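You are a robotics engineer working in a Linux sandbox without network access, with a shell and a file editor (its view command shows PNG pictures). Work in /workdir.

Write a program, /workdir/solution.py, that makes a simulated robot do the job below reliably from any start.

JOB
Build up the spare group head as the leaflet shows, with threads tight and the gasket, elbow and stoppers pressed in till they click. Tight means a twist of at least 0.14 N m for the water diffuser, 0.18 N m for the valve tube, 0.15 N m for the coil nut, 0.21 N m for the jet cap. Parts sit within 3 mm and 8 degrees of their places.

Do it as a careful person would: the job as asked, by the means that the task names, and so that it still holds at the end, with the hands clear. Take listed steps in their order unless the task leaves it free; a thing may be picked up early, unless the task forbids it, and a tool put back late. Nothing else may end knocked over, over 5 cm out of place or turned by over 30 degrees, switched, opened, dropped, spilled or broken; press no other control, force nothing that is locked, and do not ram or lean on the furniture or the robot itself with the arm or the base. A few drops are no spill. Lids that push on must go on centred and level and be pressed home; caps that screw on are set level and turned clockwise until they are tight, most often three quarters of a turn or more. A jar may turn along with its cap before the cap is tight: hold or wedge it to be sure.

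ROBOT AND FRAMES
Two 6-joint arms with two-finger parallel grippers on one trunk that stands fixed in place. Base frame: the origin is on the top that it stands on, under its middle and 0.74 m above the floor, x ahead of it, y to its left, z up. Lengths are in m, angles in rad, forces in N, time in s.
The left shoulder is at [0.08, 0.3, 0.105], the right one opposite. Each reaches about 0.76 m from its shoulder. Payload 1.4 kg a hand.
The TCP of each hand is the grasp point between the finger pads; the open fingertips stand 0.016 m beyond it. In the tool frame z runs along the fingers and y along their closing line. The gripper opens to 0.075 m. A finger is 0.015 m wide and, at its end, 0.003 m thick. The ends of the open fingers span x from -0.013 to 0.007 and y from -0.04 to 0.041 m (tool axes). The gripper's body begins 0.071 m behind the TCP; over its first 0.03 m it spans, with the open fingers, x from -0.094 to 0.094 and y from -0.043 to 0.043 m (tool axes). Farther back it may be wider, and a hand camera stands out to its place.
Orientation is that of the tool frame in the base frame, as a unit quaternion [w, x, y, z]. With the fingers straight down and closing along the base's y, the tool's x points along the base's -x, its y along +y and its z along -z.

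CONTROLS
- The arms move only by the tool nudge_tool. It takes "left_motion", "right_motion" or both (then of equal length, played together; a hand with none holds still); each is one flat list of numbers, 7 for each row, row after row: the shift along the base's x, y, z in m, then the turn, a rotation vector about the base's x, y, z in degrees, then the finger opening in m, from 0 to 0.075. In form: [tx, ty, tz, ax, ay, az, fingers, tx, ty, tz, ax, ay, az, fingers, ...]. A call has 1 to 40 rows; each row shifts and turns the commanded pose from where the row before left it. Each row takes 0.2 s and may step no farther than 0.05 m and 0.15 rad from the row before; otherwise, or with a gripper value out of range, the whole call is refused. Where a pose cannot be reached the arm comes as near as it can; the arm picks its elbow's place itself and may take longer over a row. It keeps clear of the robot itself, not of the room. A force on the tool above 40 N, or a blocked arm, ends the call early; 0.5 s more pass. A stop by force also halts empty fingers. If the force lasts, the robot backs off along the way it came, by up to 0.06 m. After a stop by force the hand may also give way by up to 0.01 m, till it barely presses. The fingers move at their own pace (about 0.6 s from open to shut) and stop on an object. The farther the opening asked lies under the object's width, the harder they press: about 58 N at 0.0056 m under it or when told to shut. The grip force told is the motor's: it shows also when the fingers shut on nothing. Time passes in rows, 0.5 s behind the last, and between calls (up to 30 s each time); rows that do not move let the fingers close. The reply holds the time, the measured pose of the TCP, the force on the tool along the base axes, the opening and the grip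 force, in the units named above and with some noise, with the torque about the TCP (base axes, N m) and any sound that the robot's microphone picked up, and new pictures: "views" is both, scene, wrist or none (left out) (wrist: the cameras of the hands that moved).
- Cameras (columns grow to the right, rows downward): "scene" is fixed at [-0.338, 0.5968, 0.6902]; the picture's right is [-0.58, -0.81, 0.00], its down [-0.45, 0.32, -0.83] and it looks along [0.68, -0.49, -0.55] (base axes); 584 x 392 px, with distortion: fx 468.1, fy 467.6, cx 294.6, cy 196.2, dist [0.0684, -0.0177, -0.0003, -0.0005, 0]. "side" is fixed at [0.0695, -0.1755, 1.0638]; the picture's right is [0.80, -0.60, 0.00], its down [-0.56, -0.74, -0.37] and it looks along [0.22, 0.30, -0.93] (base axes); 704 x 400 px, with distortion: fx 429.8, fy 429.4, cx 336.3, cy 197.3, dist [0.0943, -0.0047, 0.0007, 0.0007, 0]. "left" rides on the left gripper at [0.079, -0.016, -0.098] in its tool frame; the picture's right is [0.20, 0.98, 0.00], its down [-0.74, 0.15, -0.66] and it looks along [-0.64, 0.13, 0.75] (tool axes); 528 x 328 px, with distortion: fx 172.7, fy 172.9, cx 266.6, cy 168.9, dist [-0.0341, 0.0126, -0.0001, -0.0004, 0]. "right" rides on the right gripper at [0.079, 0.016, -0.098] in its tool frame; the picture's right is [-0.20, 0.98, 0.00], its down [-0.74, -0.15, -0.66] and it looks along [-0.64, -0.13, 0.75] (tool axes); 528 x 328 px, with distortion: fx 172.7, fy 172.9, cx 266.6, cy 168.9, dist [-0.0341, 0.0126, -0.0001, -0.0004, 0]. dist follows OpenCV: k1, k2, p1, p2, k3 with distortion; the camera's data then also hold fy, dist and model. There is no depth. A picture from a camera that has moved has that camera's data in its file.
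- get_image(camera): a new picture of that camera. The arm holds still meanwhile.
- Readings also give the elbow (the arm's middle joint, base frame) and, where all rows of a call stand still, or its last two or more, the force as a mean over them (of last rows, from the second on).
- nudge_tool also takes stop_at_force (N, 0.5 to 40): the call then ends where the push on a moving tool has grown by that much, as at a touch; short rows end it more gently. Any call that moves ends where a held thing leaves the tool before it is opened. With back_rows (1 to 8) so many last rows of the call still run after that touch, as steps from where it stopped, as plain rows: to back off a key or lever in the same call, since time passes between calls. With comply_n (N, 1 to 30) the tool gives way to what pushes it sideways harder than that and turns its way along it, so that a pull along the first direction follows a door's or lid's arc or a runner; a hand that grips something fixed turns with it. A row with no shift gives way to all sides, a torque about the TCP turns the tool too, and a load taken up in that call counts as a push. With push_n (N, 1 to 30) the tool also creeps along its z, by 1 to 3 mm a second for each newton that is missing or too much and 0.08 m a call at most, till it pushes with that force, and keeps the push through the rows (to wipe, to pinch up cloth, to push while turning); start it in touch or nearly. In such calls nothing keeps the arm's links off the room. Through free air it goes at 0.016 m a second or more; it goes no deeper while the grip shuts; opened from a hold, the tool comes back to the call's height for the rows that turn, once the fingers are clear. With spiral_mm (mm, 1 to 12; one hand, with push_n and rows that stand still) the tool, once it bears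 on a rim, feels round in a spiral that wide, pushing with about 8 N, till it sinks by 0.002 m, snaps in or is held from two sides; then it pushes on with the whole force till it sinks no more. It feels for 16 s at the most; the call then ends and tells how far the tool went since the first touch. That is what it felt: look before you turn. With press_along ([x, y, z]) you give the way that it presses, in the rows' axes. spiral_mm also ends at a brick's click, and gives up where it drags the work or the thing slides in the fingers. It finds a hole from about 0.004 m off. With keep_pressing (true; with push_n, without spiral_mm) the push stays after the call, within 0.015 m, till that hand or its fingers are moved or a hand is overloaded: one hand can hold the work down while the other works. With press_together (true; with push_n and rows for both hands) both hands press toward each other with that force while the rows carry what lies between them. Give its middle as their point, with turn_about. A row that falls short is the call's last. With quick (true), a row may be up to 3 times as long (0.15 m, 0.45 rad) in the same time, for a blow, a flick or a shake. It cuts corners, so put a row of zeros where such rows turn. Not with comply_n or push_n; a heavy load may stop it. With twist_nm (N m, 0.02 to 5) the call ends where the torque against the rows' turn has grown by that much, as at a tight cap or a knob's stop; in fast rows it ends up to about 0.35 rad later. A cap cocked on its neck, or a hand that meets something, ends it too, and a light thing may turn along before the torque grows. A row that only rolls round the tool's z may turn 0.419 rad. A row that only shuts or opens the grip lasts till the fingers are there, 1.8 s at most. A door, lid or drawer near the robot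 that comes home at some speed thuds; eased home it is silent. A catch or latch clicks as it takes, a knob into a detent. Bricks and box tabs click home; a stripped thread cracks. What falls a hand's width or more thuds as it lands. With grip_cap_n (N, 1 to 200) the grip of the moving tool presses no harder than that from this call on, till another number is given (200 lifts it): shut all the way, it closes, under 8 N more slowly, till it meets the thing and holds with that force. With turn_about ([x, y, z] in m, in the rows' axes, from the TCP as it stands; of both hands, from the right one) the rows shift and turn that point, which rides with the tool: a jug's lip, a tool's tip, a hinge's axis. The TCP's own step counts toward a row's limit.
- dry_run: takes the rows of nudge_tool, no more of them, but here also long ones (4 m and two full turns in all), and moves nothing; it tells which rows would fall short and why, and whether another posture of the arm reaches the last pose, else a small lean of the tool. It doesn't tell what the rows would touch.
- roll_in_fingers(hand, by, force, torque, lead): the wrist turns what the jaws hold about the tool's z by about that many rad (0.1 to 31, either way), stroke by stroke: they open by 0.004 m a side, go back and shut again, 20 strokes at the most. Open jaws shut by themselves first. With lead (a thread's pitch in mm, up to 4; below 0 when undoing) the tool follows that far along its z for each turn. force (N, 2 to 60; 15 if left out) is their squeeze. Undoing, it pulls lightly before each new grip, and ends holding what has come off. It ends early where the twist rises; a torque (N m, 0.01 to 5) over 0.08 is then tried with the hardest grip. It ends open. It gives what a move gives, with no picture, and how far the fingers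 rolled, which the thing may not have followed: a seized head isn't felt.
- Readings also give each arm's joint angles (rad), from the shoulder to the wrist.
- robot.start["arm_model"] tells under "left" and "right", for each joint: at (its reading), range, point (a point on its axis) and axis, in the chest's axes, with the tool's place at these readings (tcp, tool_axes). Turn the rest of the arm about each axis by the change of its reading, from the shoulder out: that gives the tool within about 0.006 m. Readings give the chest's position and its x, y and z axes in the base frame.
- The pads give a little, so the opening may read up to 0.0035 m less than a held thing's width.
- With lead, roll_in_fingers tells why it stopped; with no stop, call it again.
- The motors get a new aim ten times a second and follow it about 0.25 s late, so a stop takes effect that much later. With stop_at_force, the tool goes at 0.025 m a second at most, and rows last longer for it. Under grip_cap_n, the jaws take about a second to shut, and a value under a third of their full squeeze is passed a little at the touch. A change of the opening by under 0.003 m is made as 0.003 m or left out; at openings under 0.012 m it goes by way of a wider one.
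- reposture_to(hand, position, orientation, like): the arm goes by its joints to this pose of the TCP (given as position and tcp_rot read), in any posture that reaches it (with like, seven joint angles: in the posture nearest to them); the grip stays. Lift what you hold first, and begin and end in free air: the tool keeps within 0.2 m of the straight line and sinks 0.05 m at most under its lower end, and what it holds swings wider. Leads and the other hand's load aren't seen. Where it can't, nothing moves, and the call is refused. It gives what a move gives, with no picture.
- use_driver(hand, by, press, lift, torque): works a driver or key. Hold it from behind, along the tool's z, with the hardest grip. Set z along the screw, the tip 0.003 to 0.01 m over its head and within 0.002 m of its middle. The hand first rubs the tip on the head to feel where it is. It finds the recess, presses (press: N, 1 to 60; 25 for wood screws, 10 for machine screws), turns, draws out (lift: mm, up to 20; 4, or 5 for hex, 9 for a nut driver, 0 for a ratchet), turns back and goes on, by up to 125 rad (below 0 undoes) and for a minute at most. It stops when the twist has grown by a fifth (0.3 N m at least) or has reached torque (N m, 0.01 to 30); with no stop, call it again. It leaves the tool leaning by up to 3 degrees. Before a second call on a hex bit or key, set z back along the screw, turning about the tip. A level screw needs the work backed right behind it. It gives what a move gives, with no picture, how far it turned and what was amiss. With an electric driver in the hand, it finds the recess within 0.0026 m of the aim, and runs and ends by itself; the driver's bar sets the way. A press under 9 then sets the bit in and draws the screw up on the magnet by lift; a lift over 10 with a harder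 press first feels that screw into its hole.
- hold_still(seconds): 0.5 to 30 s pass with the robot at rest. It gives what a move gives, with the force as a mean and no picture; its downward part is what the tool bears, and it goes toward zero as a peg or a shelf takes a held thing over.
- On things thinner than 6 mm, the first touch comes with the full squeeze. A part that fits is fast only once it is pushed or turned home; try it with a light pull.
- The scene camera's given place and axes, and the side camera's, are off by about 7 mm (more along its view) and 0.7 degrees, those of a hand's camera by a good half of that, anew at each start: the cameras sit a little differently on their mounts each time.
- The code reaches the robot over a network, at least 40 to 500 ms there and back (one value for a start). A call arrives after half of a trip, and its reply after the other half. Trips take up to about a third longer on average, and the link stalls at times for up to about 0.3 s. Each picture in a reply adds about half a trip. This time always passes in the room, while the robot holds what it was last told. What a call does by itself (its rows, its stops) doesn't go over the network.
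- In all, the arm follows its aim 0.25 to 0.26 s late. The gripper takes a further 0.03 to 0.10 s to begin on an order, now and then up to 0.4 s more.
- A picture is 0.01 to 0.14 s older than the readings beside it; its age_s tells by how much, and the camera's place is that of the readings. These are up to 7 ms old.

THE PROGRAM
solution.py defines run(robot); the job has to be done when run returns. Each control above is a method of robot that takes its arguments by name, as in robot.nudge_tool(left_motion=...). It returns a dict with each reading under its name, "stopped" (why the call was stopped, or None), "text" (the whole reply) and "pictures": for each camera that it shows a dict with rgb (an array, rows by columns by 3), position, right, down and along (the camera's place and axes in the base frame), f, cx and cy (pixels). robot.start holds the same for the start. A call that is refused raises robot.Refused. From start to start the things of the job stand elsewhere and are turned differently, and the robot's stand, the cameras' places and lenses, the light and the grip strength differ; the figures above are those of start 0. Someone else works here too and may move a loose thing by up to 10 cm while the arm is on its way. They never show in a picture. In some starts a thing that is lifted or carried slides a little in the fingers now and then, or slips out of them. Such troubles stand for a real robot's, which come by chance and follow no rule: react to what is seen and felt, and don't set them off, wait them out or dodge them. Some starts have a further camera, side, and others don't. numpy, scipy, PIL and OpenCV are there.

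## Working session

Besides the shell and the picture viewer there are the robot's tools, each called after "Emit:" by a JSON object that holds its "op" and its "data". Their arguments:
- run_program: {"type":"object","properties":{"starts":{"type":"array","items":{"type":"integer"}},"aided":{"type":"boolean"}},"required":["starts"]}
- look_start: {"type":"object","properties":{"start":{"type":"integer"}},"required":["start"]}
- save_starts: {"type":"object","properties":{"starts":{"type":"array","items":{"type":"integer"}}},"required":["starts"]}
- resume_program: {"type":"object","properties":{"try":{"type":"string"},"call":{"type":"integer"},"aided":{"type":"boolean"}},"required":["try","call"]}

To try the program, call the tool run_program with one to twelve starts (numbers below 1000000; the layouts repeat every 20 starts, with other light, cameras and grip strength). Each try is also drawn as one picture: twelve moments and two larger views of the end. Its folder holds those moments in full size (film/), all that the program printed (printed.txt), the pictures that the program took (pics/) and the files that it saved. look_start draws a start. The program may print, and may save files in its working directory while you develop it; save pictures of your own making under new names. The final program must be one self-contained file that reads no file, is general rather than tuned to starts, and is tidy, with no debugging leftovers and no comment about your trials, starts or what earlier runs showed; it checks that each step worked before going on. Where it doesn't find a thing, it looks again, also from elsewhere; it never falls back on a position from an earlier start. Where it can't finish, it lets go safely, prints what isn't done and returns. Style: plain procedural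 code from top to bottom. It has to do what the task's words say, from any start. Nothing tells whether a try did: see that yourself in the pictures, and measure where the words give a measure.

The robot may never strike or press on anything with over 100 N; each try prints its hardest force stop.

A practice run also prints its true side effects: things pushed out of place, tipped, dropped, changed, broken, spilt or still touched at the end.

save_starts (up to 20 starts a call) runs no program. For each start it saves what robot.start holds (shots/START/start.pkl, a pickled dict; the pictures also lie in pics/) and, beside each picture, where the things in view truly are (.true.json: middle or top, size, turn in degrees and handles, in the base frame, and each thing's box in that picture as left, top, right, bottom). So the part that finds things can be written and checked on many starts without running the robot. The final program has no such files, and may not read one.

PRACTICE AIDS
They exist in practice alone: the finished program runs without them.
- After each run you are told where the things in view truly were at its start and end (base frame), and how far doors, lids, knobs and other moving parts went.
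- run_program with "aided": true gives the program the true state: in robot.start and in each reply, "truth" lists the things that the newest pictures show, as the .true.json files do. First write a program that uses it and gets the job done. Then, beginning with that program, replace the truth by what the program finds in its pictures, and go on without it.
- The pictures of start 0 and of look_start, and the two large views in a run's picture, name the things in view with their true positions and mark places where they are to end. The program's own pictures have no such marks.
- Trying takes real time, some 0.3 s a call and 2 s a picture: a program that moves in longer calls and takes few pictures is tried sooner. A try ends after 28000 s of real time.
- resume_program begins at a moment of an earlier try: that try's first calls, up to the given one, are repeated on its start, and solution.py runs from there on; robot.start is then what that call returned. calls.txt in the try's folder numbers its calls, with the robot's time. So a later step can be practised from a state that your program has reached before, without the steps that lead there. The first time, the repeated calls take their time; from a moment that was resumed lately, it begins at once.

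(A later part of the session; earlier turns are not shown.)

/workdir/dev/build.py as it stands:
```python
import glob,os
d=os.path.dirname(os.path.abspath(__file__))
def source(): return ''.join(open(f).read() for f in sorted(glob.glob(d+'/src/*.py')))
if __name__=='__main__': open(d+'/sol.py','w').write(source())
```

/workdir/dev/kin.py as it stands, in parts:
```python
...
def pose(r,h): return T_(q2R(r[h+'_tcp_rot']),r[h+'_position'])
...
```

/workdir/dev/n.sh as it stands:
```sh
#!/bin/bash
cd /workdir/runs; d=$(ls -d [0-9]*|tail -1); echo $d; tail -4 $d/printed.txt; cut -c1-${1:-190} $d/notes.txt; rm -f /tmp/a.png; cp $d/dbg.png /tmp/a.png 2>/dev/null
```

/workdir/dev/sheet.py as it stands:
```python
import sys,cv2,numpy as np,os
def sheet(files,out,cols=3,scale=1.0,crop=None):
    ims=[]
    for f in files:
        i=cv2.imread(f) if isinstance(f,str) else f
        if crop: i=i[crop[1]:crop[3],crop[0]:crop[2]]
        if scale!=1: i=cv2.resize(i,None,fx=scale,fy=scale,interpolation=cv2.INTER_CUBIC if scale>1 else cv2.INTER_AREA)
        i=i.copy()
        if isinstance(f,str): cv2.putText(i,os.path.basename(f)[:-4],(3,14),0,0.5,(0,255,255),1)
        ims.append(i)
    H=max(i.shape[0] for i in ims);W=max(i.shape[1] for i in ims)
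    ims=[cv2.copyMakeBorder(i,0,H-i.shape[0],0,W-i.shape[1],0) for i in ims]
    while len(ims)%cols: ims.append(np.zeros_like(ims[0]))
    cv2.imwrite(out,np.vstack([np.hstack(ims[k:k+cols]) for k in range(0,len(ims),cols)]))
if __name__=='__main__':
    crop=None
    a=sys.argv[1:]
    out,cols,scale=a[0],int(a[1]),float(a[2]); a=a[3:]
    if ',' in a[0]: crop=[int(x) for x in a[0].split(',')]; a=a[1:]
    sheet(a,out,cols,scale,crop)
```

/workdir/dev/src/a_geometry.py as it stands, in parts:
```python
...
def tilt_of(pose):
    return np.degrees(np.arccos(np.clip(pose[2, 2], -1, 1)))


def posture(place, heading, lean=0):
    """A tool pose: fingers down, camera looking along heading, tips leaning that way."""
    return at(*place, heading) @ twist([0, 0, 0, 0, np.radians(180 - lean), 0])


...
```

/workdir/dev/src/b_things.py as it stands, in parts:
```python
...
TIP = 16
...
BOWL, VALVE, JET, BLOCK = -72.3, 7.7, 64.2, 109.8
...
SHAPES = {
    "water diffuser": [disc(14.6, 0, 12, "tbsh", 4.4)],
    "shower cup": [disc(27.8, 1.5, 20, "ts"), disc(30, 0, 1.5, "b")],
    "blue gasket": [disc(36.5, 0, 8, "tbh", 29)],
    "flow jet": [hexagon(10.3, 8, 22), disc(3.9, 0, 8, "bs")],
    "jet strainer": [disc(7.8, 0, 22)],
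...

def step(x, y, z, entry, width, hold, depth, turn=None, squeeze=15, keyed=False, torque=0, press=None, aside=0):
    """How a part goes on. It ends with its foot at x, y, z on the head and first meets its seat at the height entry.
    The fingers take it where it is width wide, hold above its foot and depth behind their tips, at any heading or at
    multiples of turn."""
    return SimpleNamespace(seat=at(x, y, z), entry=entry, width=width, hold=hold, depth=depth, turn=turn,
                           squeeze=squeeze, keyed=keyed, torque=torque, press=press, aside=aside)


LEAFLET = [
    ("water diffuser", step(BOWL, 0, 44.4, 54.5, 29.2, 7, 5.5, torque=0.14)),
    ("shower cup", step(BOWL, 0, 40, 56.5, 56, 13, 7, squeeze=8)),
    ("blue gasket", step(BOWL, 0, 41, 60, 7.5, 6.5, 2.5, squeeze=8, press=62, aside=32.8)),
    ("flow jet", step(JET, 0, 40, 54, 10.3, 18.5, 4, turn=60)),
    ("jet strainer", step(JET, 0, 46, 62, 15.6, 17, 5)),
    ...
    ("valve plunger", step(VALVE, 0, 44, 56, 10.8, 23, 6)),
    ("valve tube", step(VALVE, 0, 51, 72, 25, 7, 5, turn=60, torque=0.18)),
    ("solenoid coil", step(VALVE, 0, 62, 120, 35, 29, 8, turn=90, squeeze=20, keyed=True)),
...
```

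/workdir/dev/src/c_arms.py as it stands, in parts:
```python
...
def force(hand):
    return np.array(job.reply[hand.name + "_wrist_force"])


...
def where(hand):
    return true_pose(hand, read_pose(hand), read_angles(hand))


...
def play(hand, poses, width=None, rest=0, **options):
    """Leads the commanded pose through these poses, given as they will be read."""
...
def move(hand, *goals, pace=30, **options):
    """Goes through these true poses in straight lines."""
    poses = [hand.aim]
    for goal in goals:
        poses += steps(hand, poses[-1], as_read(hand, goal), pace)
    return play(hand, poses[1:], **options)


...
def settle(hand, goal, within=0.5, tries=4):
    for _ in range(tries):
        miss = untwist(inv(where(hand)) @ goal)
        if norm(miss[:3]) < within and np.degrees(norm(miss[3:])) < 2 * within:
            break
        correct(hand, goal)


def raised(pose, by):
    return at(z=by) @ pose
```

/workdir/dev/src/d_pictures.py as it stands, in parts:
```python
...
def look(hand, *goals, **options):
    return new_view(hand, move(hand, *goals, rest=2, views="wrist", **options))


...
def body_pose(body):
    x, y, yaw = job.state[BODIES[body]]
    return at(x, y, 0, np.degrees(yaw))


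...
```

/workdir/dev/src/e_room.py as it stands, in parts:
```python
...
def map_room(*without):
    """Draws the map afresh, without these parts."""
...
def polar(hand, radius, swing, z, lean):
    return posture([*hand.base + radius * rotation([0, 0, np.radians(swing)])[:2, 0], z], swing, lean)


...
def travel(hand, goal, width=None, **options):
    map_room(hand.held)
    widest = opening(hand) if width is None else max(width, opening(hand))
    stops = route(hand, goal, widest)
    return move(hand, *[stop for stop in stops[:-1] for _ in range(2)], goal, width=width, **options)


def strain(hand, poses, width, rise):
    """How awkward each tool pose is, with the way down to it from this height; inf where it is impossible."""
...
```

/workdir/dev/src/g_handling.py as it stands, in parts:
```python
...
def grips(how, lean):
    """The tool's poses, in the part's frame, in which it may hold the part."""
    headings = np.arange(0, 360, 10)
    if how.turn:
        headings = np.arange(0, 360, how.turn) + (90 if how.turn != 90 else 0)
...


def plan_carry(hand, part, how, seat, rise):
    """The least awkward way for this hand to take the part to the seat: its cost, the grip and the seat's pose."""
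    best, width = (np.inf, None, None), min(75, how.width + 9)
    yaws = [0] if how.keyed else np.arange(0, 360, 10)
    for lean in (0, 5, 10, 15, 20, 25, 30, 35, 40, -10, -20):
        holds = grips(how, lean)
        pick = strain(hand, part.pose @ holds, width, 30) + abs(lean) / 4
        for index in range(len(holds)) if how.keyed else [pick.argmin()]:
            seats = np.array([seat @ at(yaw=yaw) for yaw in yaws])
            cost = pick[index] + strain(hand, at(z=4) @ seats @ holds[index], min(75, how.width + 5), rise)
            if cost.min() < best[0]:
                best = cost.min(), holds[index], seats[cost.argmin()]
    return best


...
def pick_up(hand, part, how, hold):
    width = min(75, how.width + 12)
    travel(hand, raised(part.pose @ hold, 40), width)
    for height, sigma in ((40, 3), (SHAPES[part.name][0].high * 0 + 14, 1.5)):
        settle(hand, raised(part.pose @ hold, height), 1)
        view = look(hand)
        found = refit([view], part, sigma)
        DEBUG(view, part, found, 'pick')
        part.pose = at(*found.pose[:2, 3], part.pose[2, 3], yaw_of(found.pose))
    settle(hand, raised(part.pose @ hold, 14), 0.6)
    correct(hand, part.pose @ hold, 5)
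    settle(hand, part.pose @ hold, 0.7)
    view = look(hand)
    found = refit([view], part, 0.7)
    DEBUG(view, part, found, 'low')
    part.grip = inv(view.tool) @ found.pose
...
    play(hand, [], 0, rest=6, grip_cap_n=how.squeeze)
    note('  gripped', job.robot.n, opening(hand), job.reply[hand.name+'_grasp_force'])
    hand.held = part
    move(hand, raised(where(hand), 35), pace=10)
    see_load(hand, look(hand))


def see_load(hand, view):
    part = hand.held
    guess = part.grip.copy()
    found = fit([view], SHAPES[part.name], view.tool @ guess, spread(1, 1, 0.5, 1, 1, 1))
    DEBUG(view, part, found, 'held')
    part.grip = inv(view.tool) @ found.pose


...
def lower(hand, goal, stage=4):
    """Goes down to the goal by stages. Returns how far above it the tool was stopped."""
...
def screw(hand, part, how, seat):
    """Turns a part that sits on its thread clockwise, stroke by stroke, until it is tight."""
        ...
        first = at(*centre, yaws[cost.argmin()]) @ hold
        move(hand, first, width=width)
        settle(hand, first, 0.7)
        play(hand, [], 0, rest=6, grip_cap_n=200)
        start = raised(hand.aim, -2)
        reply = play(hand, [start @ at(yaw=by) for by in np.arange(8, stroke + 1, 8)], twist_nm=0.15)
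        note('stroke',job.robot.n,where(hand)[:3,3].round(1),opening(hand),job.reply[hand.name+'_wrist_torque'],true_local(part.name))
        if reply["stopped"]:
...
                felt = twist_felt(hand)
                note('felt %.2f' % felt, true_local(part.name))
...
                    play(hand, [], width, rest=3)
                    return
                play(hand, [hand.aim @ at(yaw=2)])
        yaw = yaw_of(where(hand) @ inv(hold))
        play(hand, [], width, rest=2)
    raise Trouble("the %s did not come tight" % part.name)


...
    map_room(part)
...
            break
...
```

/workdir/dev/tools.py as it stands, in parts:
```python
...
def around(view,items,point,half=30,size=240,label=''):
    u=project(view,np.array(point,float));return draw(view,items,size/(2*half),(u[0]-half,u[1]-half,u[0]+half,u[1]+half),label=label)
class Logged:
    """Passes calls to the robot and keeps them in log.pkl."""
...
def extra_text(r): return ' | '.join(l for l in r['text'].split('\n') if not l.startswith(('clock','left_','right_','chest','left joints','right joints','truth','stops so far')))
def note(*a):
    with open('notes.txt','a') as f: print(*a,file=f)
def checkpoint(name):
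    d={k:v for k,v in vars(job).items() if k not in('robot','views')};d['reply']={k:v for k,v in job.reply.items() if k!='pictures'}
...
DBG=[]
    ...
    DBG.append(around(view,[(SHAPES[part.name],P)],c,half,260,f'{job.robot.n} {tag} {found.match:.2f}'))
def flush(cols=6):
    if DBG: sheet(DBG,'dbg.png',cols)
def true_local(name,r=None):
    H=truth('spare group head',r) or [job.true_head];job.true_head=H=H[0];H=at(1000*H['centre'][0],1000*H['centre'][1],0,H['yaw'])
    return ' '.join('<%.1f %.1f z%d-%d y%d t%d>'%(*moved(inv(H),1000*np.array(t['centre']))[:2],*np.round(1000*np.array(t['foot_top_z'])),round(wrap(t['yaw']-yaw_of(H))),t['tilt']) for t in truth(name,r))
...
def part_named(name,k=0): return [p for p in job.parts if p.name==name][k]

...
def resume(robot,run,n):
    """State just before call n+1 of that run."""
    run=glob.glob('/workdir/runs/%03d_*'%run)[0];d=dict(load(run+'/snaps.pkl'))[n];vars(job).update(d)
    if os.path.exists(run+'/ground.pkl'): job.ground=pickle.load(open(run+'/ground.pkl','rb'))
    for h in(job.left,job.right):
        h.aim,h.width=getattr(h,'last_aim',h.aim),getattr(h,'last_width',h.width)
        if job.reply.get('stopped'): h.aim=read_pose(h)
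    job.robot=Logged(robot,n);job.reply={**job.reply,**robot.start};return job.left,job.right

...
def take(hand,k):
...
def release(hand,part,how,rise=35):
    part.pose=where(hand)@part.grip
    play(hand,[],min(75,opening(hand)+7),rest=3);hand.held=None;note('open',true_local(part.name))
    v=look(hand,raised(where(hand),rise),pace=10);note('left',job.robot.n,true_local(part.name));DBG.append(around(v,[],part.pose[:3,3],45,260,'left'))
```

View /tmp/a.png

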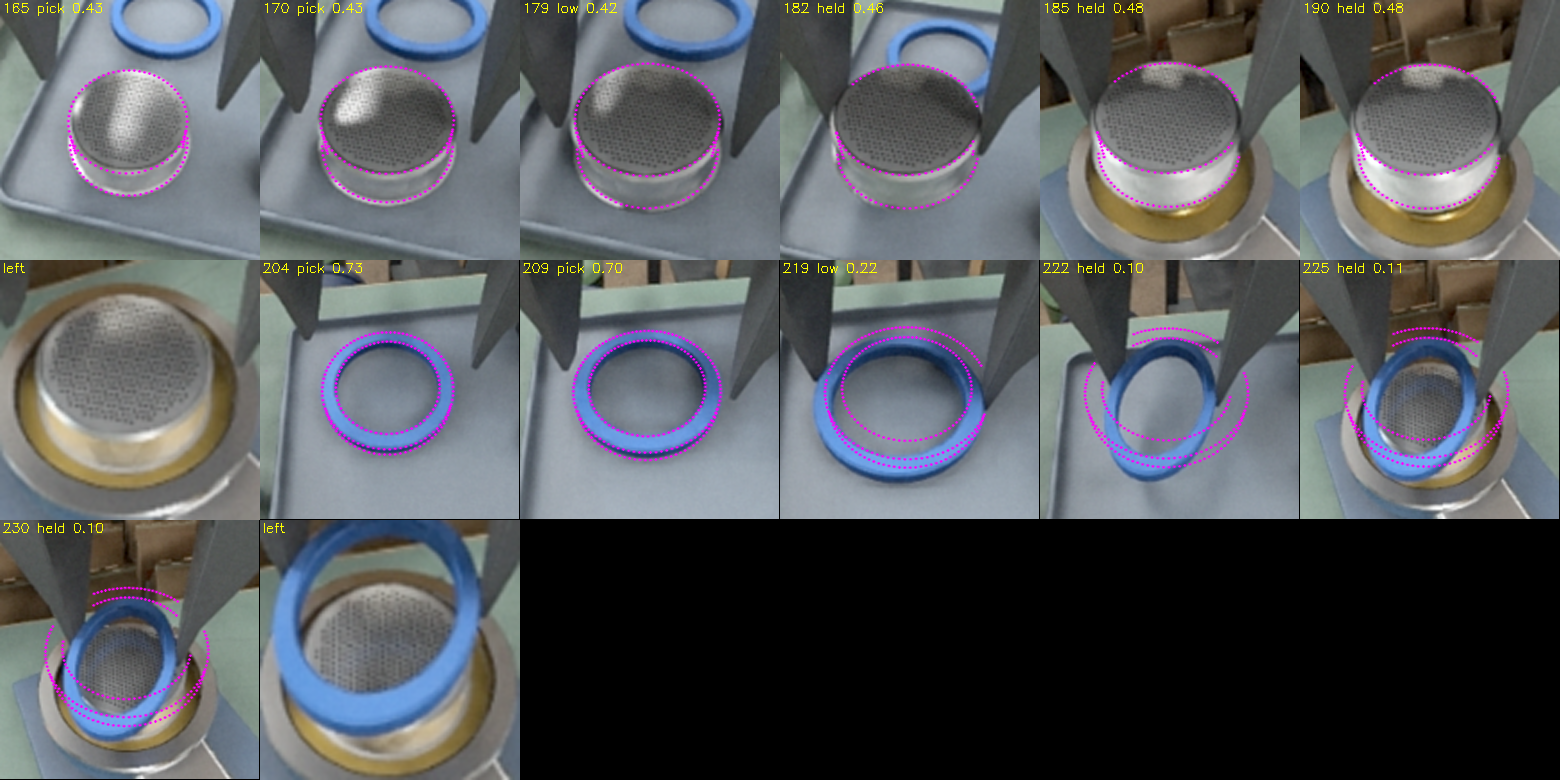

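```bash
cd /workdir/dev; python3 - <<'E'
s=open('src/b_things.py').read()
s=s.replace("turn=None, squeeze=15, keyed=False, torque=0, click=False):","turn=None, squeeze=15, keyed=False, torque=0, press=None, aside=0):")
s=s.replace("torque=torque, click=click)","torque=torque, press=press, aside=aside)")
s=s.replace('step(BOWL, 0, 44.4, 56.5, 55.6, 12, 7, squeeze=8)','step(BOWL, 0, 40, 56.5, 56, 13, 7, squeeze=8)')
s=s.replace('step(BOWL, 0, 44.4, 64.5, 73, 4.5, 3.5, squeeze=5, click=True)','step(BOWL, 0, 41, 60, 7.5, 6.5, 2.5, squeeze=8, press=62, aside=32.8)')
s=s.replace('step(VALVE, 0, 51, 72, 16, 26, 10, torque=0.18)','step(VALVE, 0, 51, 72, 25, 7, 5, turn=60, torque=0.18)')
s=s.replace('click=True','press=0')
open('src/b_things.py','w').write(s)
s=open('src/g_handling.py').read()
s=s.replace("""    return np.array([posture([0, 0, how.hold], heading, lean) @ at(z=how.depth - TIP) for heading in headings])""",
"""    return np.array([posture([0, 0, how.hold], heading, lean) @ at(0, aside, how.depth - TIP)
                     for heading in headings for aside in {how.aside, -how.aside}])""")
s=s.replace("""    guess = part.grip.copy()
    guess[1, 3] = 0
""","""    guess = part.grip.copy()
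""")
s=s.replace("    part.grip = inv(view.tool) @ found.pose\n    play(hand, [], 0","    part.grip = inv(view.tool) @ found.pose\n    part.grip[1, 3] = inv(hold)[1, 3]\n    play(hand, [], 0")
s=s.replace("if felt > 1.5 * how.torque + 0.08:","if felt > 1.8 * how.torque + 0.06:").replace("for _ in range(15):","for _ in range(20):")
s+='''
def press(hand, part, how, seat):
    """Pushes a part that lies on its seat home with the fingertips."""
    top = max(solid.high for solid in SHAPES[part.name])
    map_room(part)
    poses = np.array([seat @ posture([0, 0, top], heading) @ at(z=-TIP) for heading in range(0, 360, 10)])
    goal = poses[strain(hand, at(z=12) @ poses, how.press, 20).argmin()]
    travel(hand, raised(goal, 25), how.press)
    settle(hand, raised(goal, 10))
    for _ in range(20):
        reply = play(hand, [raised(hand.aim, -1.5), raised(hand.aim, -3)])
        note('  press', job.robot.n, (where(hand)[:3,3]-goal[:3,3]).round(1), force(hand), true_local(part.name))
        if "click" in reply["text"] or force(hand)[2] > 35:
            break
    move(hand, raised(goal, 25))

'''
open('src/g_handling.py','w').write(s)
E
cat > /workdir/solution.py <<'E'
import sys; sys.path.insert(0,'/workdir/dev')
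from tools import *
def run(robot):
    L,R=resume(robot,19,199);h=L
    try:
        part_named('shower cup').pose=body_pose('head')@LEAFLET[1][1].seat
        part,how,goal=take(L,2)
        note('gap',lower(L,raised(goal,15.5),2),job.robot.n);release(L,part,how)
        part.pose=body_pose('head')@how.seat;press(L,part,how,part.pose)
        v=look(L,width=70);DBG.append(around(v,[],part.pose[:3,3],55,260));note(job.robot.n,true_local(part.name))
    finally: flush()
E
```

```text
(no output)
```

Emit:
{"op": "resume_program", "data": {"try": "019_start0", "call": 199, "aided": true}}

```text
start 0: the program crashed; ended at 296 s after 0 calls; force stops 0; side effects: none; picture: runs/020_start0/film.png
truly, at the start (base frame, m): spare group head middle [0.276, 0.053, 0.028], turned -164.0 degrees; shower cup middle [0.253, 0.437, 0.016], turned -90.0 degrees; valve seal middle [0.243, 0.36, 0.02], turned -90.0 degrees; valve plunger middle [0.298, 0.504, 0.014], turned 43.0 degrees; solenoid coil middle [0.354, 0.325, 0.024], turned -90.0 degrees; coil washer middle [0.246, -0.117, 0.019], turned -90.0 degrees; flow jet middle [0.286, -0.18, 0.017], turned 25.0 degrees; jet strainer middle [0.315, -0.344, 0.011], turned 28.0 degrees; copper ring middle [0.356, -0.18, 0.019], turned -90.0 degrees; water diffuser middle [0.246, 0.303, 0.012], turned -90.0 degrees; blue gasket middle [0.343, 0.433, 0.01], turned -90.0 degrees; valve tube middle [0.301, 0.3, 0.041], turned -90.0 degrees; coil nut middle [0.301, -0.117, 0.011], turned -90.0 degrees; drain elbow middle [0.358, -0.117, 0.017], turned -90.0 degrees; jet cap middle [0.365, -0.236, 0.019], turned 144.0 degrees; red stopper middle [0.272, -0.241, 0.016], turned -131.0 degrees
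truly, at the end (base frame, m): spare group head middle [0.276, 0.053, 0.028], turned -164.0 degrees; shower cup middle [0.345, 0.073, 0.05], turned -124.0 degrees; valve seal middle [0.243, 0.36, 0.02], turned -90.0 degrees; valve plunger middle [0.298, 0.504, 0.014], turned 43.0 degrees; solenoid coil middle [0.354, 0.325, 0.024], turned -90.0 degrees; coil washer middle [0.246, -0.117, 0.019], turned -90.0 degrees; flow jet middle [0.286, -0.18, 0.017], turned 25.0 degrees; jet strainer middle [0.315, -0.344, 0.011], turned 28.0 degrees; copper ring middle [0.356, -0.18, 0.019], turned -90.0 degrees; blue gasket middle [0.343, 0.433, 0.01], turned -90.0 degrees; valve tube middle [0.301, 0.3, 0.041], turned -90.0 degrees; coil nut middle [0.301, -0.117, 0.011], turned -90.0 degrees; drain elbow middle [0.358, -0.117, 0.017], turned -90.0 degrees; jet cap middle [0.365, -0.236, 0.019], turned 144.0 degrees; red stopper middle [0.272, -0.241, 0.016], turned -131.0 degrees; red stopper middle [0.25, -0.343, 0.01], turned -20.0 degrees
Traceback (most recent call last):
  File "solution.py", line 7, in run
    part,how,goal=take(L,2)
                  ~~~~^^^^^
  File "/workdir/dev/tools.py", line 103, in take
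    note(name,'cost %.1f lean %.0f'%(cost,180-tilt_of(hold)))
                                              ~~~~~~~^^^^^^
  File "/workdir/dev/src/a_geometry.py", line 68, in tilt_of
    return np.degrees(np.arccos(np.clip(pose[2, 2], -1, 1)))
                                        ~~~~^^^^^^
TypeError: 'NoneType' object is not subscriptable
```

```bash
/workdir/dev/n.sh 170
```

```text
020_start0
  File "/workdir/dev/src/a_geometry.py", line 68, in tilt_of
    return np.degrees(np.arccos(np.clip(pose[2, 2], -1, 1)))
                                        ~~~~^^^^^^
TypeError: 'NoneType' object is not subscriptablecut: 020_start0/notes.txt: No such file or directory
```

View /tmp/a.png

```text
The path /tmp/a.png does not exist. Please provide a valid path.
```

```bash
cd /workdir/dev; python3 - <<'E'
s=open('src/b_things.py').read()
s=s.replace("torque=0, press=None, aside=0):","torque=0, press=None, aside=0, drop=0):")
s=s.replace("press=press, aside=aside)","press=press, aside=aside, drop=drop)")
s=s.replace("aside=32.8)","aside=32.8, drop=15.5)")
open('src/b_things.py','w').write(s)
s=open('src/g_handling.py').read()
s=s.replace("strain(hand, at(z=4) @ seats @ holds[index], min(75, how.width + 5), rise)","strain(hand, at(z=how.drop + 4) @ seats @ holds[index], how.width + 5, rise - how.drop)")
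open('src/g_handling.py','w').write(s)
s=open('tools.py').read()
s=s.replace("    job.robot=Logged(robot,n);job.reply={**job.reply,**robot.start};return","    if robot: job.robot=Logged(robot,n);job.reply={**job.reply,**robot.start}\n    return")
s=s.replace("def note(*a):\n","def note(*a):\n    if not hasattr(job,'robot'): return print(*a)\n")
open('tools.py','w').write(s)
E
cat > t10.py <<'E'
from tools import *
import time
L,R=resume(None,19,199)
part_named('shower cup').pose=body_pose('head')@LEAFLET[1][1].seat
for k in range(2,16):
    name,how=LEAFLET[k];part=part_named(name,k==15);h=L if part.pose[1,3]>100 else R;t=time.time()
    map_room(part);cost,hold,seat=plan_carry(h,part,how,body_pose('head')@how.seat,how.entry-how.seat[2,3]+13)
    print(name,h.name,'%.1f'%cost,None if hold is None else round(180-tilt_of(hold)),'%.1fs'%(time.time()-t));part.pose=body_pose('head')@how.seat
E
python3 t10.py; grep -n "def plan_carry" -A16 src/g_handling.py | tail -6
```

```text
blue gasket left 0.2 0 0.2s
flow jet right 0.1 0 0.1s
jet strainer right 1.4 0 0.2s
copper ring right 0.2 0 0.2s
jet cap right 2.8 10 0.1s
valve seal left 0.0 0 0.2s
valve plunger left 10.6 10 0.2s
valve tube left 0.0 0 0.1s
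solenoid coil left 3.0 10 0.4s
coil washer right 4.3 10 0.2s
coil nut right 5.5 10 0.2s
drain elbow right inf None 0.2s
red stopper right 0.0 0 0.2s
24-                best = cost.min(), holds[index], seats[cost.argmin()]
25-    return best
26-
27-
28-def others(*without):
29-    return [(SHAPES[part.name], part.pose) for part in job.partsTraceback (most recent call last):
  File "/workdir/dev/t10.py", line 6, in <module>
    name,how=LEAFLET[k];part=part_named(name,k==15);h=L if part.pose[1,3]>100 else R;t=time.time()
                             ~~~~~~~~~~^^^^^^^^^^^^
  File "/workdir/dev/tools.py", line 82, in part_named
    def part_named(name,k=0): return [p for p in job.parts if p.name==name][k]
                                     ~~~~~~~~~~~~~~~~~~~~~~~~~~~~~~~~~~~~~~^^^
IndexError: list index out of range
```

```bash
cat > /workdir/solution.py <<'E'
import sys; sys.path.insert(0,'/workdir/dev')
from tools import *
def run(robot):
    L,R=resume(robot,19,199);h=L
    job.parts.append(SimpleNamespace(name='red stopper',pose=at(250,-343,0)))
    try:
        part_named('shower cup').pose=body_pose('head')@LEAFLET[1][1].seat
        part,how,goal=take(L,2)
        note('gap',lower(L,raised(goal,15.5),2),job.robot.n);release(L,part,how)
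        part.pose=body_pose('head')@how.seat;press(L,part,how,part.pose)
        v=look(L,width=70);DBG.append(around(v,[],part.pose[:3,3],55,260));note(job.robot.n,true_local(part.name))
        travel(L,polar(L,240,45,170,10))
        part,how,goal=take(R,3)
        note('gap',lower(R,raised(goal,0),3),job.robot.n);release(R,part,how)
    finally: flush()
E
```

```text
(no output)
```

Emit:
{"op": "resume_program", "data": {"try": "019_start0", "call": 199, "aided": true}}

```text
start 0: the program ran to its end; ended at 413 s after 106 calls; force stops 0; side effects: none; picture: runs/021_start0/film.png
truly, at the start (base frame, m): spare group head middle [0.276, 0.053, 0.028], turned -164.0 degrees; shower cup middle [0.253, 0.437, 0.016], turned -90.0 degrees; valve seal middle [0.243, 0.36, 0.02], turned -90.0 degrees; valve plunger middle [0.298, 0.504, 0.014], turned 43.0 degrees; solenoid coil middle [0.354, 0.325, 0.024], turned -90.0 degrees; coil washer middle [0.246, -0.117, 0.019], turned -90.0 degrees; flow jet middle [0.286, -0.18, 0.017], turned 25.0 degrees; jet strainer middle [0.315, -0.344, 0.011], turned 28.0 degrees; copper ring middle [0.356, -0.18, 0.019], turned -90.0 degrees; water diffuser middle [0.246, 0.303, 0.012], turned -90.0 degrees; blue gasket middle [0.343, 0.433, 0.01], turned -90.0 degrees; valve tube middle [0.301, 0.3, 0.041], turned -90.0 degrees; coil nut middle [0.301, -0.117, 0.011], turned -90.0 degrees; drain elbow middle [0.358, -0.117, 0.017], turned -90.0 degrees; jet cap middle [0.365, -0.236, 0.019], turned 144.0 degrees; red stopper middle [0.272, -0.241, 0.016], turned -131.0 degrees
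truly, at the end (base frame, m): spare group head middle [0.276, 0.053, 0.028], turned -164.0 degrees; shower cup middle [0.345, 0.073, 0.05], turned -123.0 degrees; valve seal middle [0.243, 0.36, 0.02], turned -90.0 degrees; valve plunger middle [0.298, 0.504, 0.014], turned 43.0 degrees; solenoid coil middle [0.354, 0.325, 0.024], turned -90.0 degrees; coil washer middle [0.246, -0.117, 0.019], turned -90.0 degrees; flow jet middle [0.214, 0.036, 0.051], turned 37.0 degrees; jet strainer middle [0.315, -0.344, 0.011], turned 28.0 degrees; copper ring middle [0.356, -0.18, 0.019], turned -90.0 degrees; blue gasket middle [0.345, 0.073, 0.046], turned -122.0 degrees; valve tube middle [0.301, 0.3, 0.041], turned -90.0 degrees; coil nut middle [0.301, -0.117, 0.011], turned -90.0 degrees; drain elbow middle [0.358, -0.117, 0.017], turned -90.0 degrees; jet cap middle [0.365, -0.236, 0.019], turned 144.0 degrees; red stopper middle [0.272, -0.241, 0.016], turned -132.0 degrees; red stopper middle [0.25, -0.343, 0.01], turned -20.0 degrees
```

```bash
/workdir/dev/n.sh 170
```

```text
021_start0
blue gasket cost 0.2 lean 0
  pick m0.74 n212 err [0.6 3.3 0. ] yaw 0 tilt 0.1/0
  pick m0.72 n231 err [0.2 3.2 0.5] yaw 0 tilt 0.3/0
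  low m0.66 n236 err [0.7 2.8 0.7] yaw 0 tilt 0.2/0
  gripped 215 6.5 11.3
  held m0.68 n202 err [0.9 2.7 0.7] yaw -1 tilt 1.2/1
  held m0.70 n204 err [0.6 1.  1. ] yaw -1 tilt 0.4/0
  held m0.71 n204 err [1.4 1.5 1.4] yaw -1 tilt 0.3/1
over 229 <-72.1 -1.2 z62-71 y42 t0>
  low 230 [-0.1  0.3  6. ] lag 0.3 [ 0.5 -0.5  0. ] <-71.8 -0.2 z61-71 y42 t1>
  low 231 [ 0.1 -0.3  4.2] lag 0.5 [ 0.  -0.5 -0.3] <-72.8 0.1 z60-69 y42 t1>
  low 232 [ 0.1 -0.2  2.4] lag 0.6 [-0.4  0.6 -0.4] <-71.8 -0.2 z58-68 y42 t1>
  low 233 [-0.1 -0.1  0.9] lag 1.2 [ 0.7  0.1 -0.8] <-71.8 -0.2 z56-66 y42 t1>
  low 234 [-0.2 -0.2 -1.8] lag -0.6 [ 0.7 -0.9  0.5] <-71.8 -0.2 z54-63 y42 t1>
gap -1.7686924862750004 234
open <-71.8 -0.2 z43-51 y42 t0>
left 236 <-71.8 -0.2 z43-51 y42 t0>
  press 242 [-2.4  0.4  7. ] [-3.  -1.2  2.3] <-71.8 -0.2 z43-51 y42 t0>
  press 243 [-2.2  0.5  5.1] [-2.3  0.5  1.4] <-71.8 -0.2 z43-51 y42 t0>
  press 244 [-2.2  0.1  3.2] [-2.5 -0.6  2.5] <-71.8 -0.2 z43-51 y42 t0>
  press 245 [-2.3  0.2 -0.6] [-0.7 -1.4  4.6] <-71.8 -0.2 z42-51 y42 t0>
  press 246 [-2.1  0.2 -0.7] [-2.1 -1.2  5.2] <-72.8 0.1 z42-51 y42 t0>
  press 247 [-2.1  0.2 -0.8] [-2.4 -0.9  6.7] <-72.8 0.1 z42-51 y42 t0>
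  press 248 [-1.9  0.4 -1. ] [-1.6 -1.   7.9] <-72.8 0.1 z42-51 y42 t0>
  press 249 [-1.8  0.3 -1.5] [-0.4 -1.2  9.2] <-72.8 0.1 z41-51 y42 t1>
  #250 nudge_tool: heard: snap
  press 250 [-2.1  0.1 -2.1] [-2.1 -1.8 11.6] <-71.8 -0.2 z41-50 y42 t1>
  press 251 [-2.2  0.2 -2.3] [-1.  -2.  12.4] <-71.8 -0.2 z41-50 y42 t1>
  press 252 [-2.3  0.2 -2.3] [ 0.  -1.1 13.7] <-71.8 -0.2 z41-50 y42 t1>
  press 253 [-2.5  0.2 -2.5] [-1.8 -1.3 14.9] <-71.8 -0.2 z41-50 y42 t1>
  press 254 [-2.4  0.3 -2.7] [-2.2 -1.6 15.3] <-71.8 -0.2 z41-50 y42 t1>
  press 255 [-2.6  0.1 -2.8] [-1.7 -0.5 17.3] <-71.8 -0.2 z41-50 y42 t1>
  press 256 [-2.5  0.1 -3. ] [-2.4 -1.1 19. ] <-71.8 -0.2 z41-50 y42 t1>
  press 257 [-2.5  0.1 -3.1] [-2.1 -0.6 18.7] <-71.8 -0.2 z41-50 y42 t1>
  press 258 [-2.6  0.2 -3.1] [-2.  -1.9 19.8] <-71.8 -0.2 z41-50 y42 t1>
  press 259 [-3.   0.1 -3.3] [-2.5 -1.1 23.3] <-71.8 -0.2 z41-50 y42 t1>
  press 260 [-3.   0.1 -3.3] [-2.9 -1.8 23. ] <-71.8 -0.2 z41-50 y42 t1>
  press 261 [-3.   0.  -3.5] [-2.7 -1.1 24.2] <-71.8 -0.2 z41-50 y42 t1>
263 <-71.8 -0.2 z41-50 y42 t0>
flow jet cost 0.1 lean 0
  pick m0.43 n58 err [ 1.  -2.1 -0. ] yaw 1 tilt 0.0/0
  pick m0.40 n64 err [ 1.  -3.1 -0.2] yaw -0 tilt 0.0/0
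  low m0.38 n70 err [ 0.7 -2.6 -0.1] yaw 0 tilt 0.1/0
  gripped 285 10.4 26.6
  held m0.31 n36 err [ 1.6 -2.8  0.4] yaw 0 tilt 0.7/1
  held m0.12 n37 err [ 2.7 -0.   1.1] yaw 0 tilt 0.2/1
  held m0.25 n36 err [ 2.2 -0.4  1.3] yaw 0 tilt 0.2/2
over 298 <65.2 -1.0 z57-79 y-160 t2>
  low 299 [-0.   1.1 14.5] lag 3.2 [ 0.2  0.6 -0.1] <64.0 -1.7 z55-77 y-160 t2>
  low 300 [-0.3 -0.6 11.4] lag 3.1 [ 0.5  0.2 -0.3] <65.5 -0.1 z51-74 y-160 t2>
  low 301 [1.  0.5 9. ] lag 3.8 [ 0.   0.6 -0.5] <63.3 -0.5 z49-71 y-160 t2>
  low 302 [-0.3  0.4  3.4] lag 1.2 [0.9 0.3 0.2] <64.3 -0.7 z43-66 y-160 t2>
  low 303 [0.1 0.4 0.5] lag 1.3 [ 0.7 -0.2  0. ] <64.3 -0.7 z41-63 y-160 t2>
gap 0.5418725097390933 303
open <64.3 -0.7 z40-62 y-159 t0>
left 305 <64.3 -0.7 z40-62 y-159 t0>
```

View /tmp/a.png

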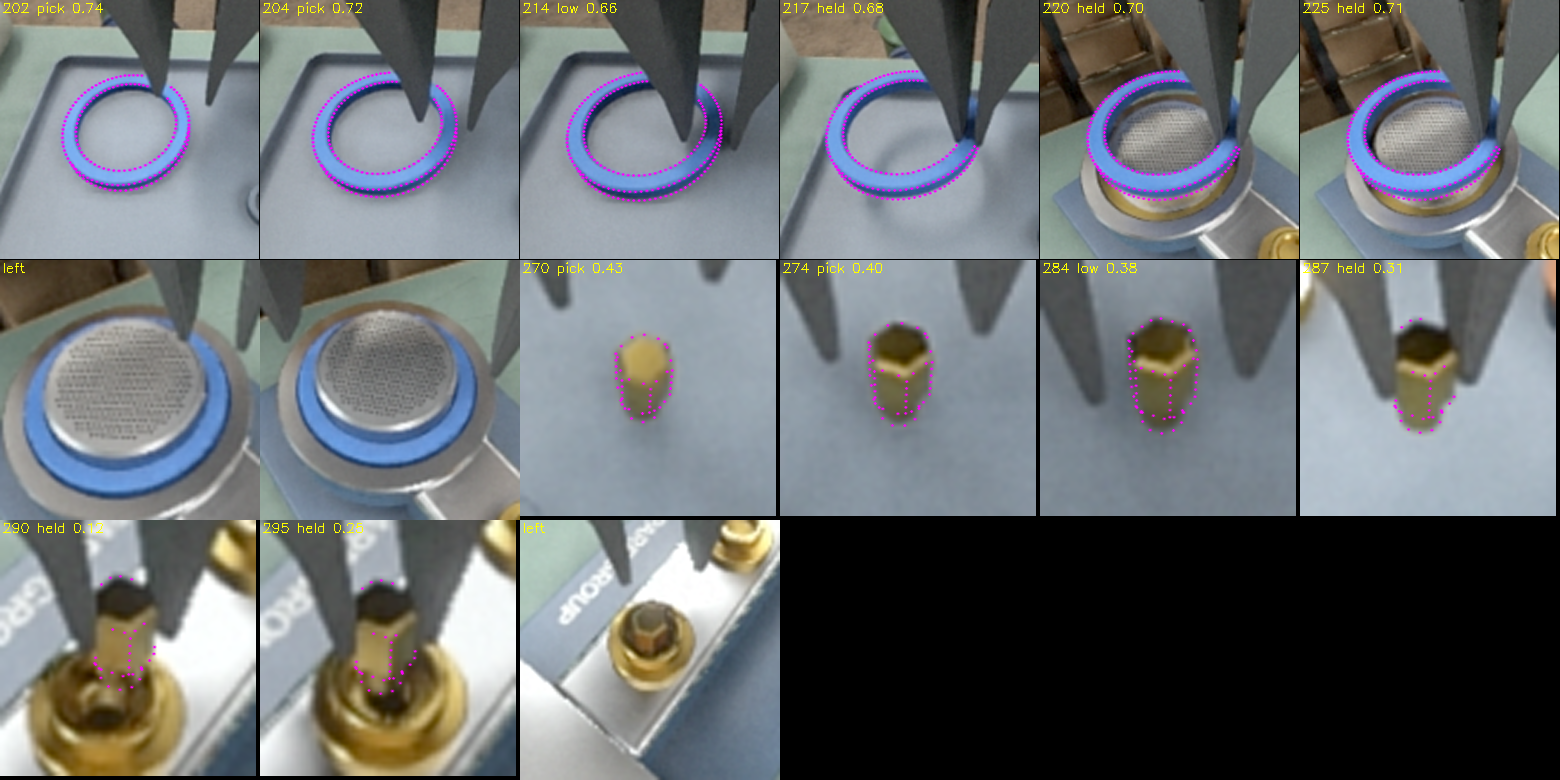

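```bash
cd /workdir/dev; python3 - <<'E'
s=open('src/g_handling.py').read()
s=s.replace('''if "click" in reply["text"] or force(hand)[2] > 35:''','''if "snap" in reply["text"] or "click" in reply["text"] or force(hand)[2] > 35:''')
s=s.replace("reply = play(hand, [raised(hand.aim, -1.5), raised(hand.aim, -3)])","reply = play(hand, [raised(hand.aim, -2.5), raised(hand.aim, -5)])")
open('src/g_handling.py','w').write(s)
s=open('tools.py').read()
s+='''
def seat_of(k): return body_pose('head')@LEAFLET[k][1].seat
def do(h,k,deeper=3,stage=3):
    part,how,goal=take(h,k)
    note('gap',lower(h,raised(goal,how.drop-deeper),stage),job.robot.n)
    if how.torque:
        part.pose=where(h)@part.grip;h.held=None;play(h,[],how.width+10,rest=3);note('open',true_local(part.name))
        screw(h,part,how,at(*part.pose[:2,3],how.seat[2,3]));v=look(h,raised(where(h),35),pace=10);DBG.append(around(v,[],part.pose[:3,3],45,260,'left'));note('DONE',job.robot.n,true_local(part.name))
    else: release(h,part,how)
    part.pose=seat_of(k)
def park(h): travel(h,polar(h,240,45*h.side,170,10))
'''
open('tools.py','w').write(s)
E
cat > /workdir/solution.py <<'E'
import sys; sys.path.insert(0,'/workdir/dev')
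from tools import *
def run(robot):
    L,R=resume(robot,21,305)
    try:
        part_named('flow jet').pose=seat_of(3)
        do(R,4);do(R,5,0,2);do(R,6);park(R);do(L,7,0,2);do(L,8,6)
    finally: flush(7)
E
```

```text
(no output)
```

Emit:
{"op": "resume_program", "data": {"try": "021_start0", "call": 305, "aided": true}}

```text
start 0: the program crashed; ended at 413 s after 0 calls; force stops 0; side effects: none; picture: runs/022_start0/film.png
truly, at the start (base frame, m): spare group head middle [0.276, 0.053, 0.028], turned -164.0 degrees; shower cup middle [0.253, 0.437, 0.016], turned -90.0 degrees; valve seal middle [0.243, 0.36, 0.02], turned -90.0 degrees; valve plunger middle [0.298, 0.504, 0.014], turned 43.0 degrees; solenoid coil middle [0.354, 0.325, 0.024], turned -90.0 degrees; coil washer middle [0.246, -0.117, 0.019], turned -90.0 degrees; flow jet middle [0.286, -0.18, 0.017], turned 25.0 degrees; jet strainer middle [0.315, -0.344, 0.011], turned 28.0 degrees; copper ring middle [0.356, -0.18, 0.019], turned -90.0 degrees; water diffuser middle [0.246, 0.303, 0.012], turned -90.0 degrees; blue gasket middle [0.343, 0.433, 0.01], turned -90.0 degrees; valve tube middle [0.301, 0.3, 0.041], turned -90.0 degrees; coil nut middle [0.301, -0.117, 0.011], turned -90.0 degrees; drain elbow middle [0.358, -0.117, 0.017], turned -90.0 degrees; jet cap middle [0.365, -0.236, 0.019], turned 144.0 degrees; red stopper middle [0.272, -0.241, 0.016], turned -131.0 degrees
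truly, at the end (base frame, m): spare group head middle [0.276, 0.053, 0.028], turned -164.0 degrees; shower cup middle [0.345, 0.073, 0.05], turned -123.0 degrees; valve seal middle [0.243, 0.36, 0.02], turned -90.0 degrees; valve plunger middle [0.298, 0.504, 0.014], turned 43.0 degrees; solenoid coil middle [0.354, 0.325, 0.024], turned -90.0 degrees; coil washer middle [0.246, -0.117, 0.019], turned -90.0 degrees; flow jet middle [0.214, 0.036, 0.051], turned 37.0 degrees; jet strainer middle [0.315, -0.344, 0.011], turned 28.0 degrees; copper ring middle [0.356, -0.18, 0.019], turned -90.0 degrees; blue gasket middle [0.345, 0.073, 0.046], turned -122.0 degrees; valve tube middle [0.301, 0.3, 0.041], turned -90.0 degrees; coil nut middle [0.301, -0.117, 0.011], turned -90.0 degrees; drain elbow middle [0.358, -0.117, 0.017], turned -90.0 degrees; jet cap middle [0.365, -0.236, 0.019], turned 144.0 degrees; red stopper middle [0.272, -0.241, 0.016], turned -132.0 degrees; red stopper middle [0.25, -0.343, 0.01], turned -20.0 degrees
Traceback (most recent call last):
  File "solution.py", line 4, in run
    L,R=resume(robot,21,305)
        ~~~~~~^^^^^^^^^^^^^^
  File "/workdir/dev/tools.py", line 90, in resume
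    run=glob.glob('/workdir/runs/%03d_*'%run)[0];d=dict(load(run+'/snaps.pkl'))[n];vars(job).update(d)
                                                   ~~~~~~~~~~~~~~~~~~~~~~~~~~~~^^^
KeyError: 305
```

```bash
/workdir/dev/n.sh 170 | grep -v "  pick"
```

```text
022_start0
  File "/workdir/dev/tools.py", line 90, in resume
    run=glob.glob('/workdir/runs/%03d_*'%run)[0];d=dict(load(run+'/snaps.pkl'))[n];vars(job).update(d)
                                                   ~~~~~~~~~~~~~~~~~~~~~~~~~~~~^^^
KeyError: 305cut: 022_start0/notes.txt: No such file or directory
```

View /tmp/a.png

```text
The path /tmp/a.png does not exist. Please provide a valid path.
```

```bash
cd /workdir/dev; sed -i "s/^def flush(cols=6):/def flush(cols=6):\n    snap(job.robot.n)/" tools.py
cat > /workdir/solution.py <<'E'
import sys; sys.path.insert(0,'/workdir/dev')
from tools import *
def run(robot):
    L,R=resume(robot,21,304)
    try:
        part_named('flow jet').pose=seat_of(3);R.held=None;move(R,raised(where(R),35))
        do(R,4);do(R,5,0,2);do(R,6);park(R);do(L,7,0,2);do(L,8,6)
    finally: flush(7)
E
```

```text
(no output)
```

Emit:
{"op": "resume_program", "data": {"try": "021_start0", "call": 304, "aided": true}}

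```text
start 0: the program ran to its end; ended at 793 s after 301 calls; force stops 0; side effects: none; picture: runs/023_start0/film.png
truly, at the start (base frame, m): spare group head middle [0.276, 0.053, 0.028], turned -164.0 degrees; shower cup middle [0.253, 0.437, 0.016], turned -90.0 degrees; valve seal middle [0.243, 0.36, 0.02], turned -90.0 degrees; valve plunger middle [0.298, 0.504, 0.014], turned 43.0 degrees; solenoid coil middle [0.354, 0.325, 0.024], turned -90.0 degrees; coil washer middle [0.246, -0.117, 0.019], turned -90.0 degrees; flow jet middle [0.286, -0.18, 0.017], turned 25.0 degrees; jet strainer middle [0.315, -0.344, 0.011], turned 28.0 degrees; copper ring middle [0.356, -0.18, 0.019], turned -90.0 degrees; water diffuser middle [0.246, 0.303, 0.012], turned -90.0 degrees; blue gasket middle [0.343, 0.433, 0.01], turned -90.0 degrees; valve tube middle [0.301, 0.3, 0.041], turned -90.0 degrees; coil nut middle [0.301, -0.117, 0.011], turned -90.0 degrees; drain elbow middle [0.358, -0.117, 0.017], turned -90.0 degrees; jet cap middle [0.365, -0.236, 0.019], turned 144.0 degrees; red stopper middle [0.272, -0.241, 0.016], turned -131.0 degrees
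truly, at the end (base frame, m): spare group head middle [0.276, 0.053, 0.028], turned -164.0 degrees; shower cup middle [0.345, 0.073, 0.05], turned -123.0 degrees; valve seal middle [0.268, 0.051, 0.055], turned -159.0 degrees; valve plunger middle [0.269, 0.051, 0.062], turned 17.0 degrees; solenoid coil middle [0.354, 0.325, 0.024], turned -90.0 degrees; coil washer middle [0.246, -0.117, 0.019], turned -90.0 degrees; flow jet middle [0.214, 0.036, 0.051], turned 36.0 degrees; jet strainer middle [0.215, 0.036, 0.059], turned -1.0 degrees; copper ring middle [0.214, 0.036, 0.049], turned -74.0 degrees; blue gasket middle [0.345, 0.073, 0.046], turned -122.0 degrees; valve tube middle [0.301, 0.3, 0.041], turned -90.0 degrees; coil nut middle [0.301, -0.117, 0.011], turned -90.0 degrees; drain elbow middle [0.358, -0.117, 0.017], turned -90.0 degrees; jet cap middle [0.215, 0.035, 0.063], turned -148.0 degrees; red stopper middle [0.272, -0.241, 0.016], turned -131.0 degrees; red stopper middle [0.25, -0.343, 0.01], turned -20.0 degrees
```

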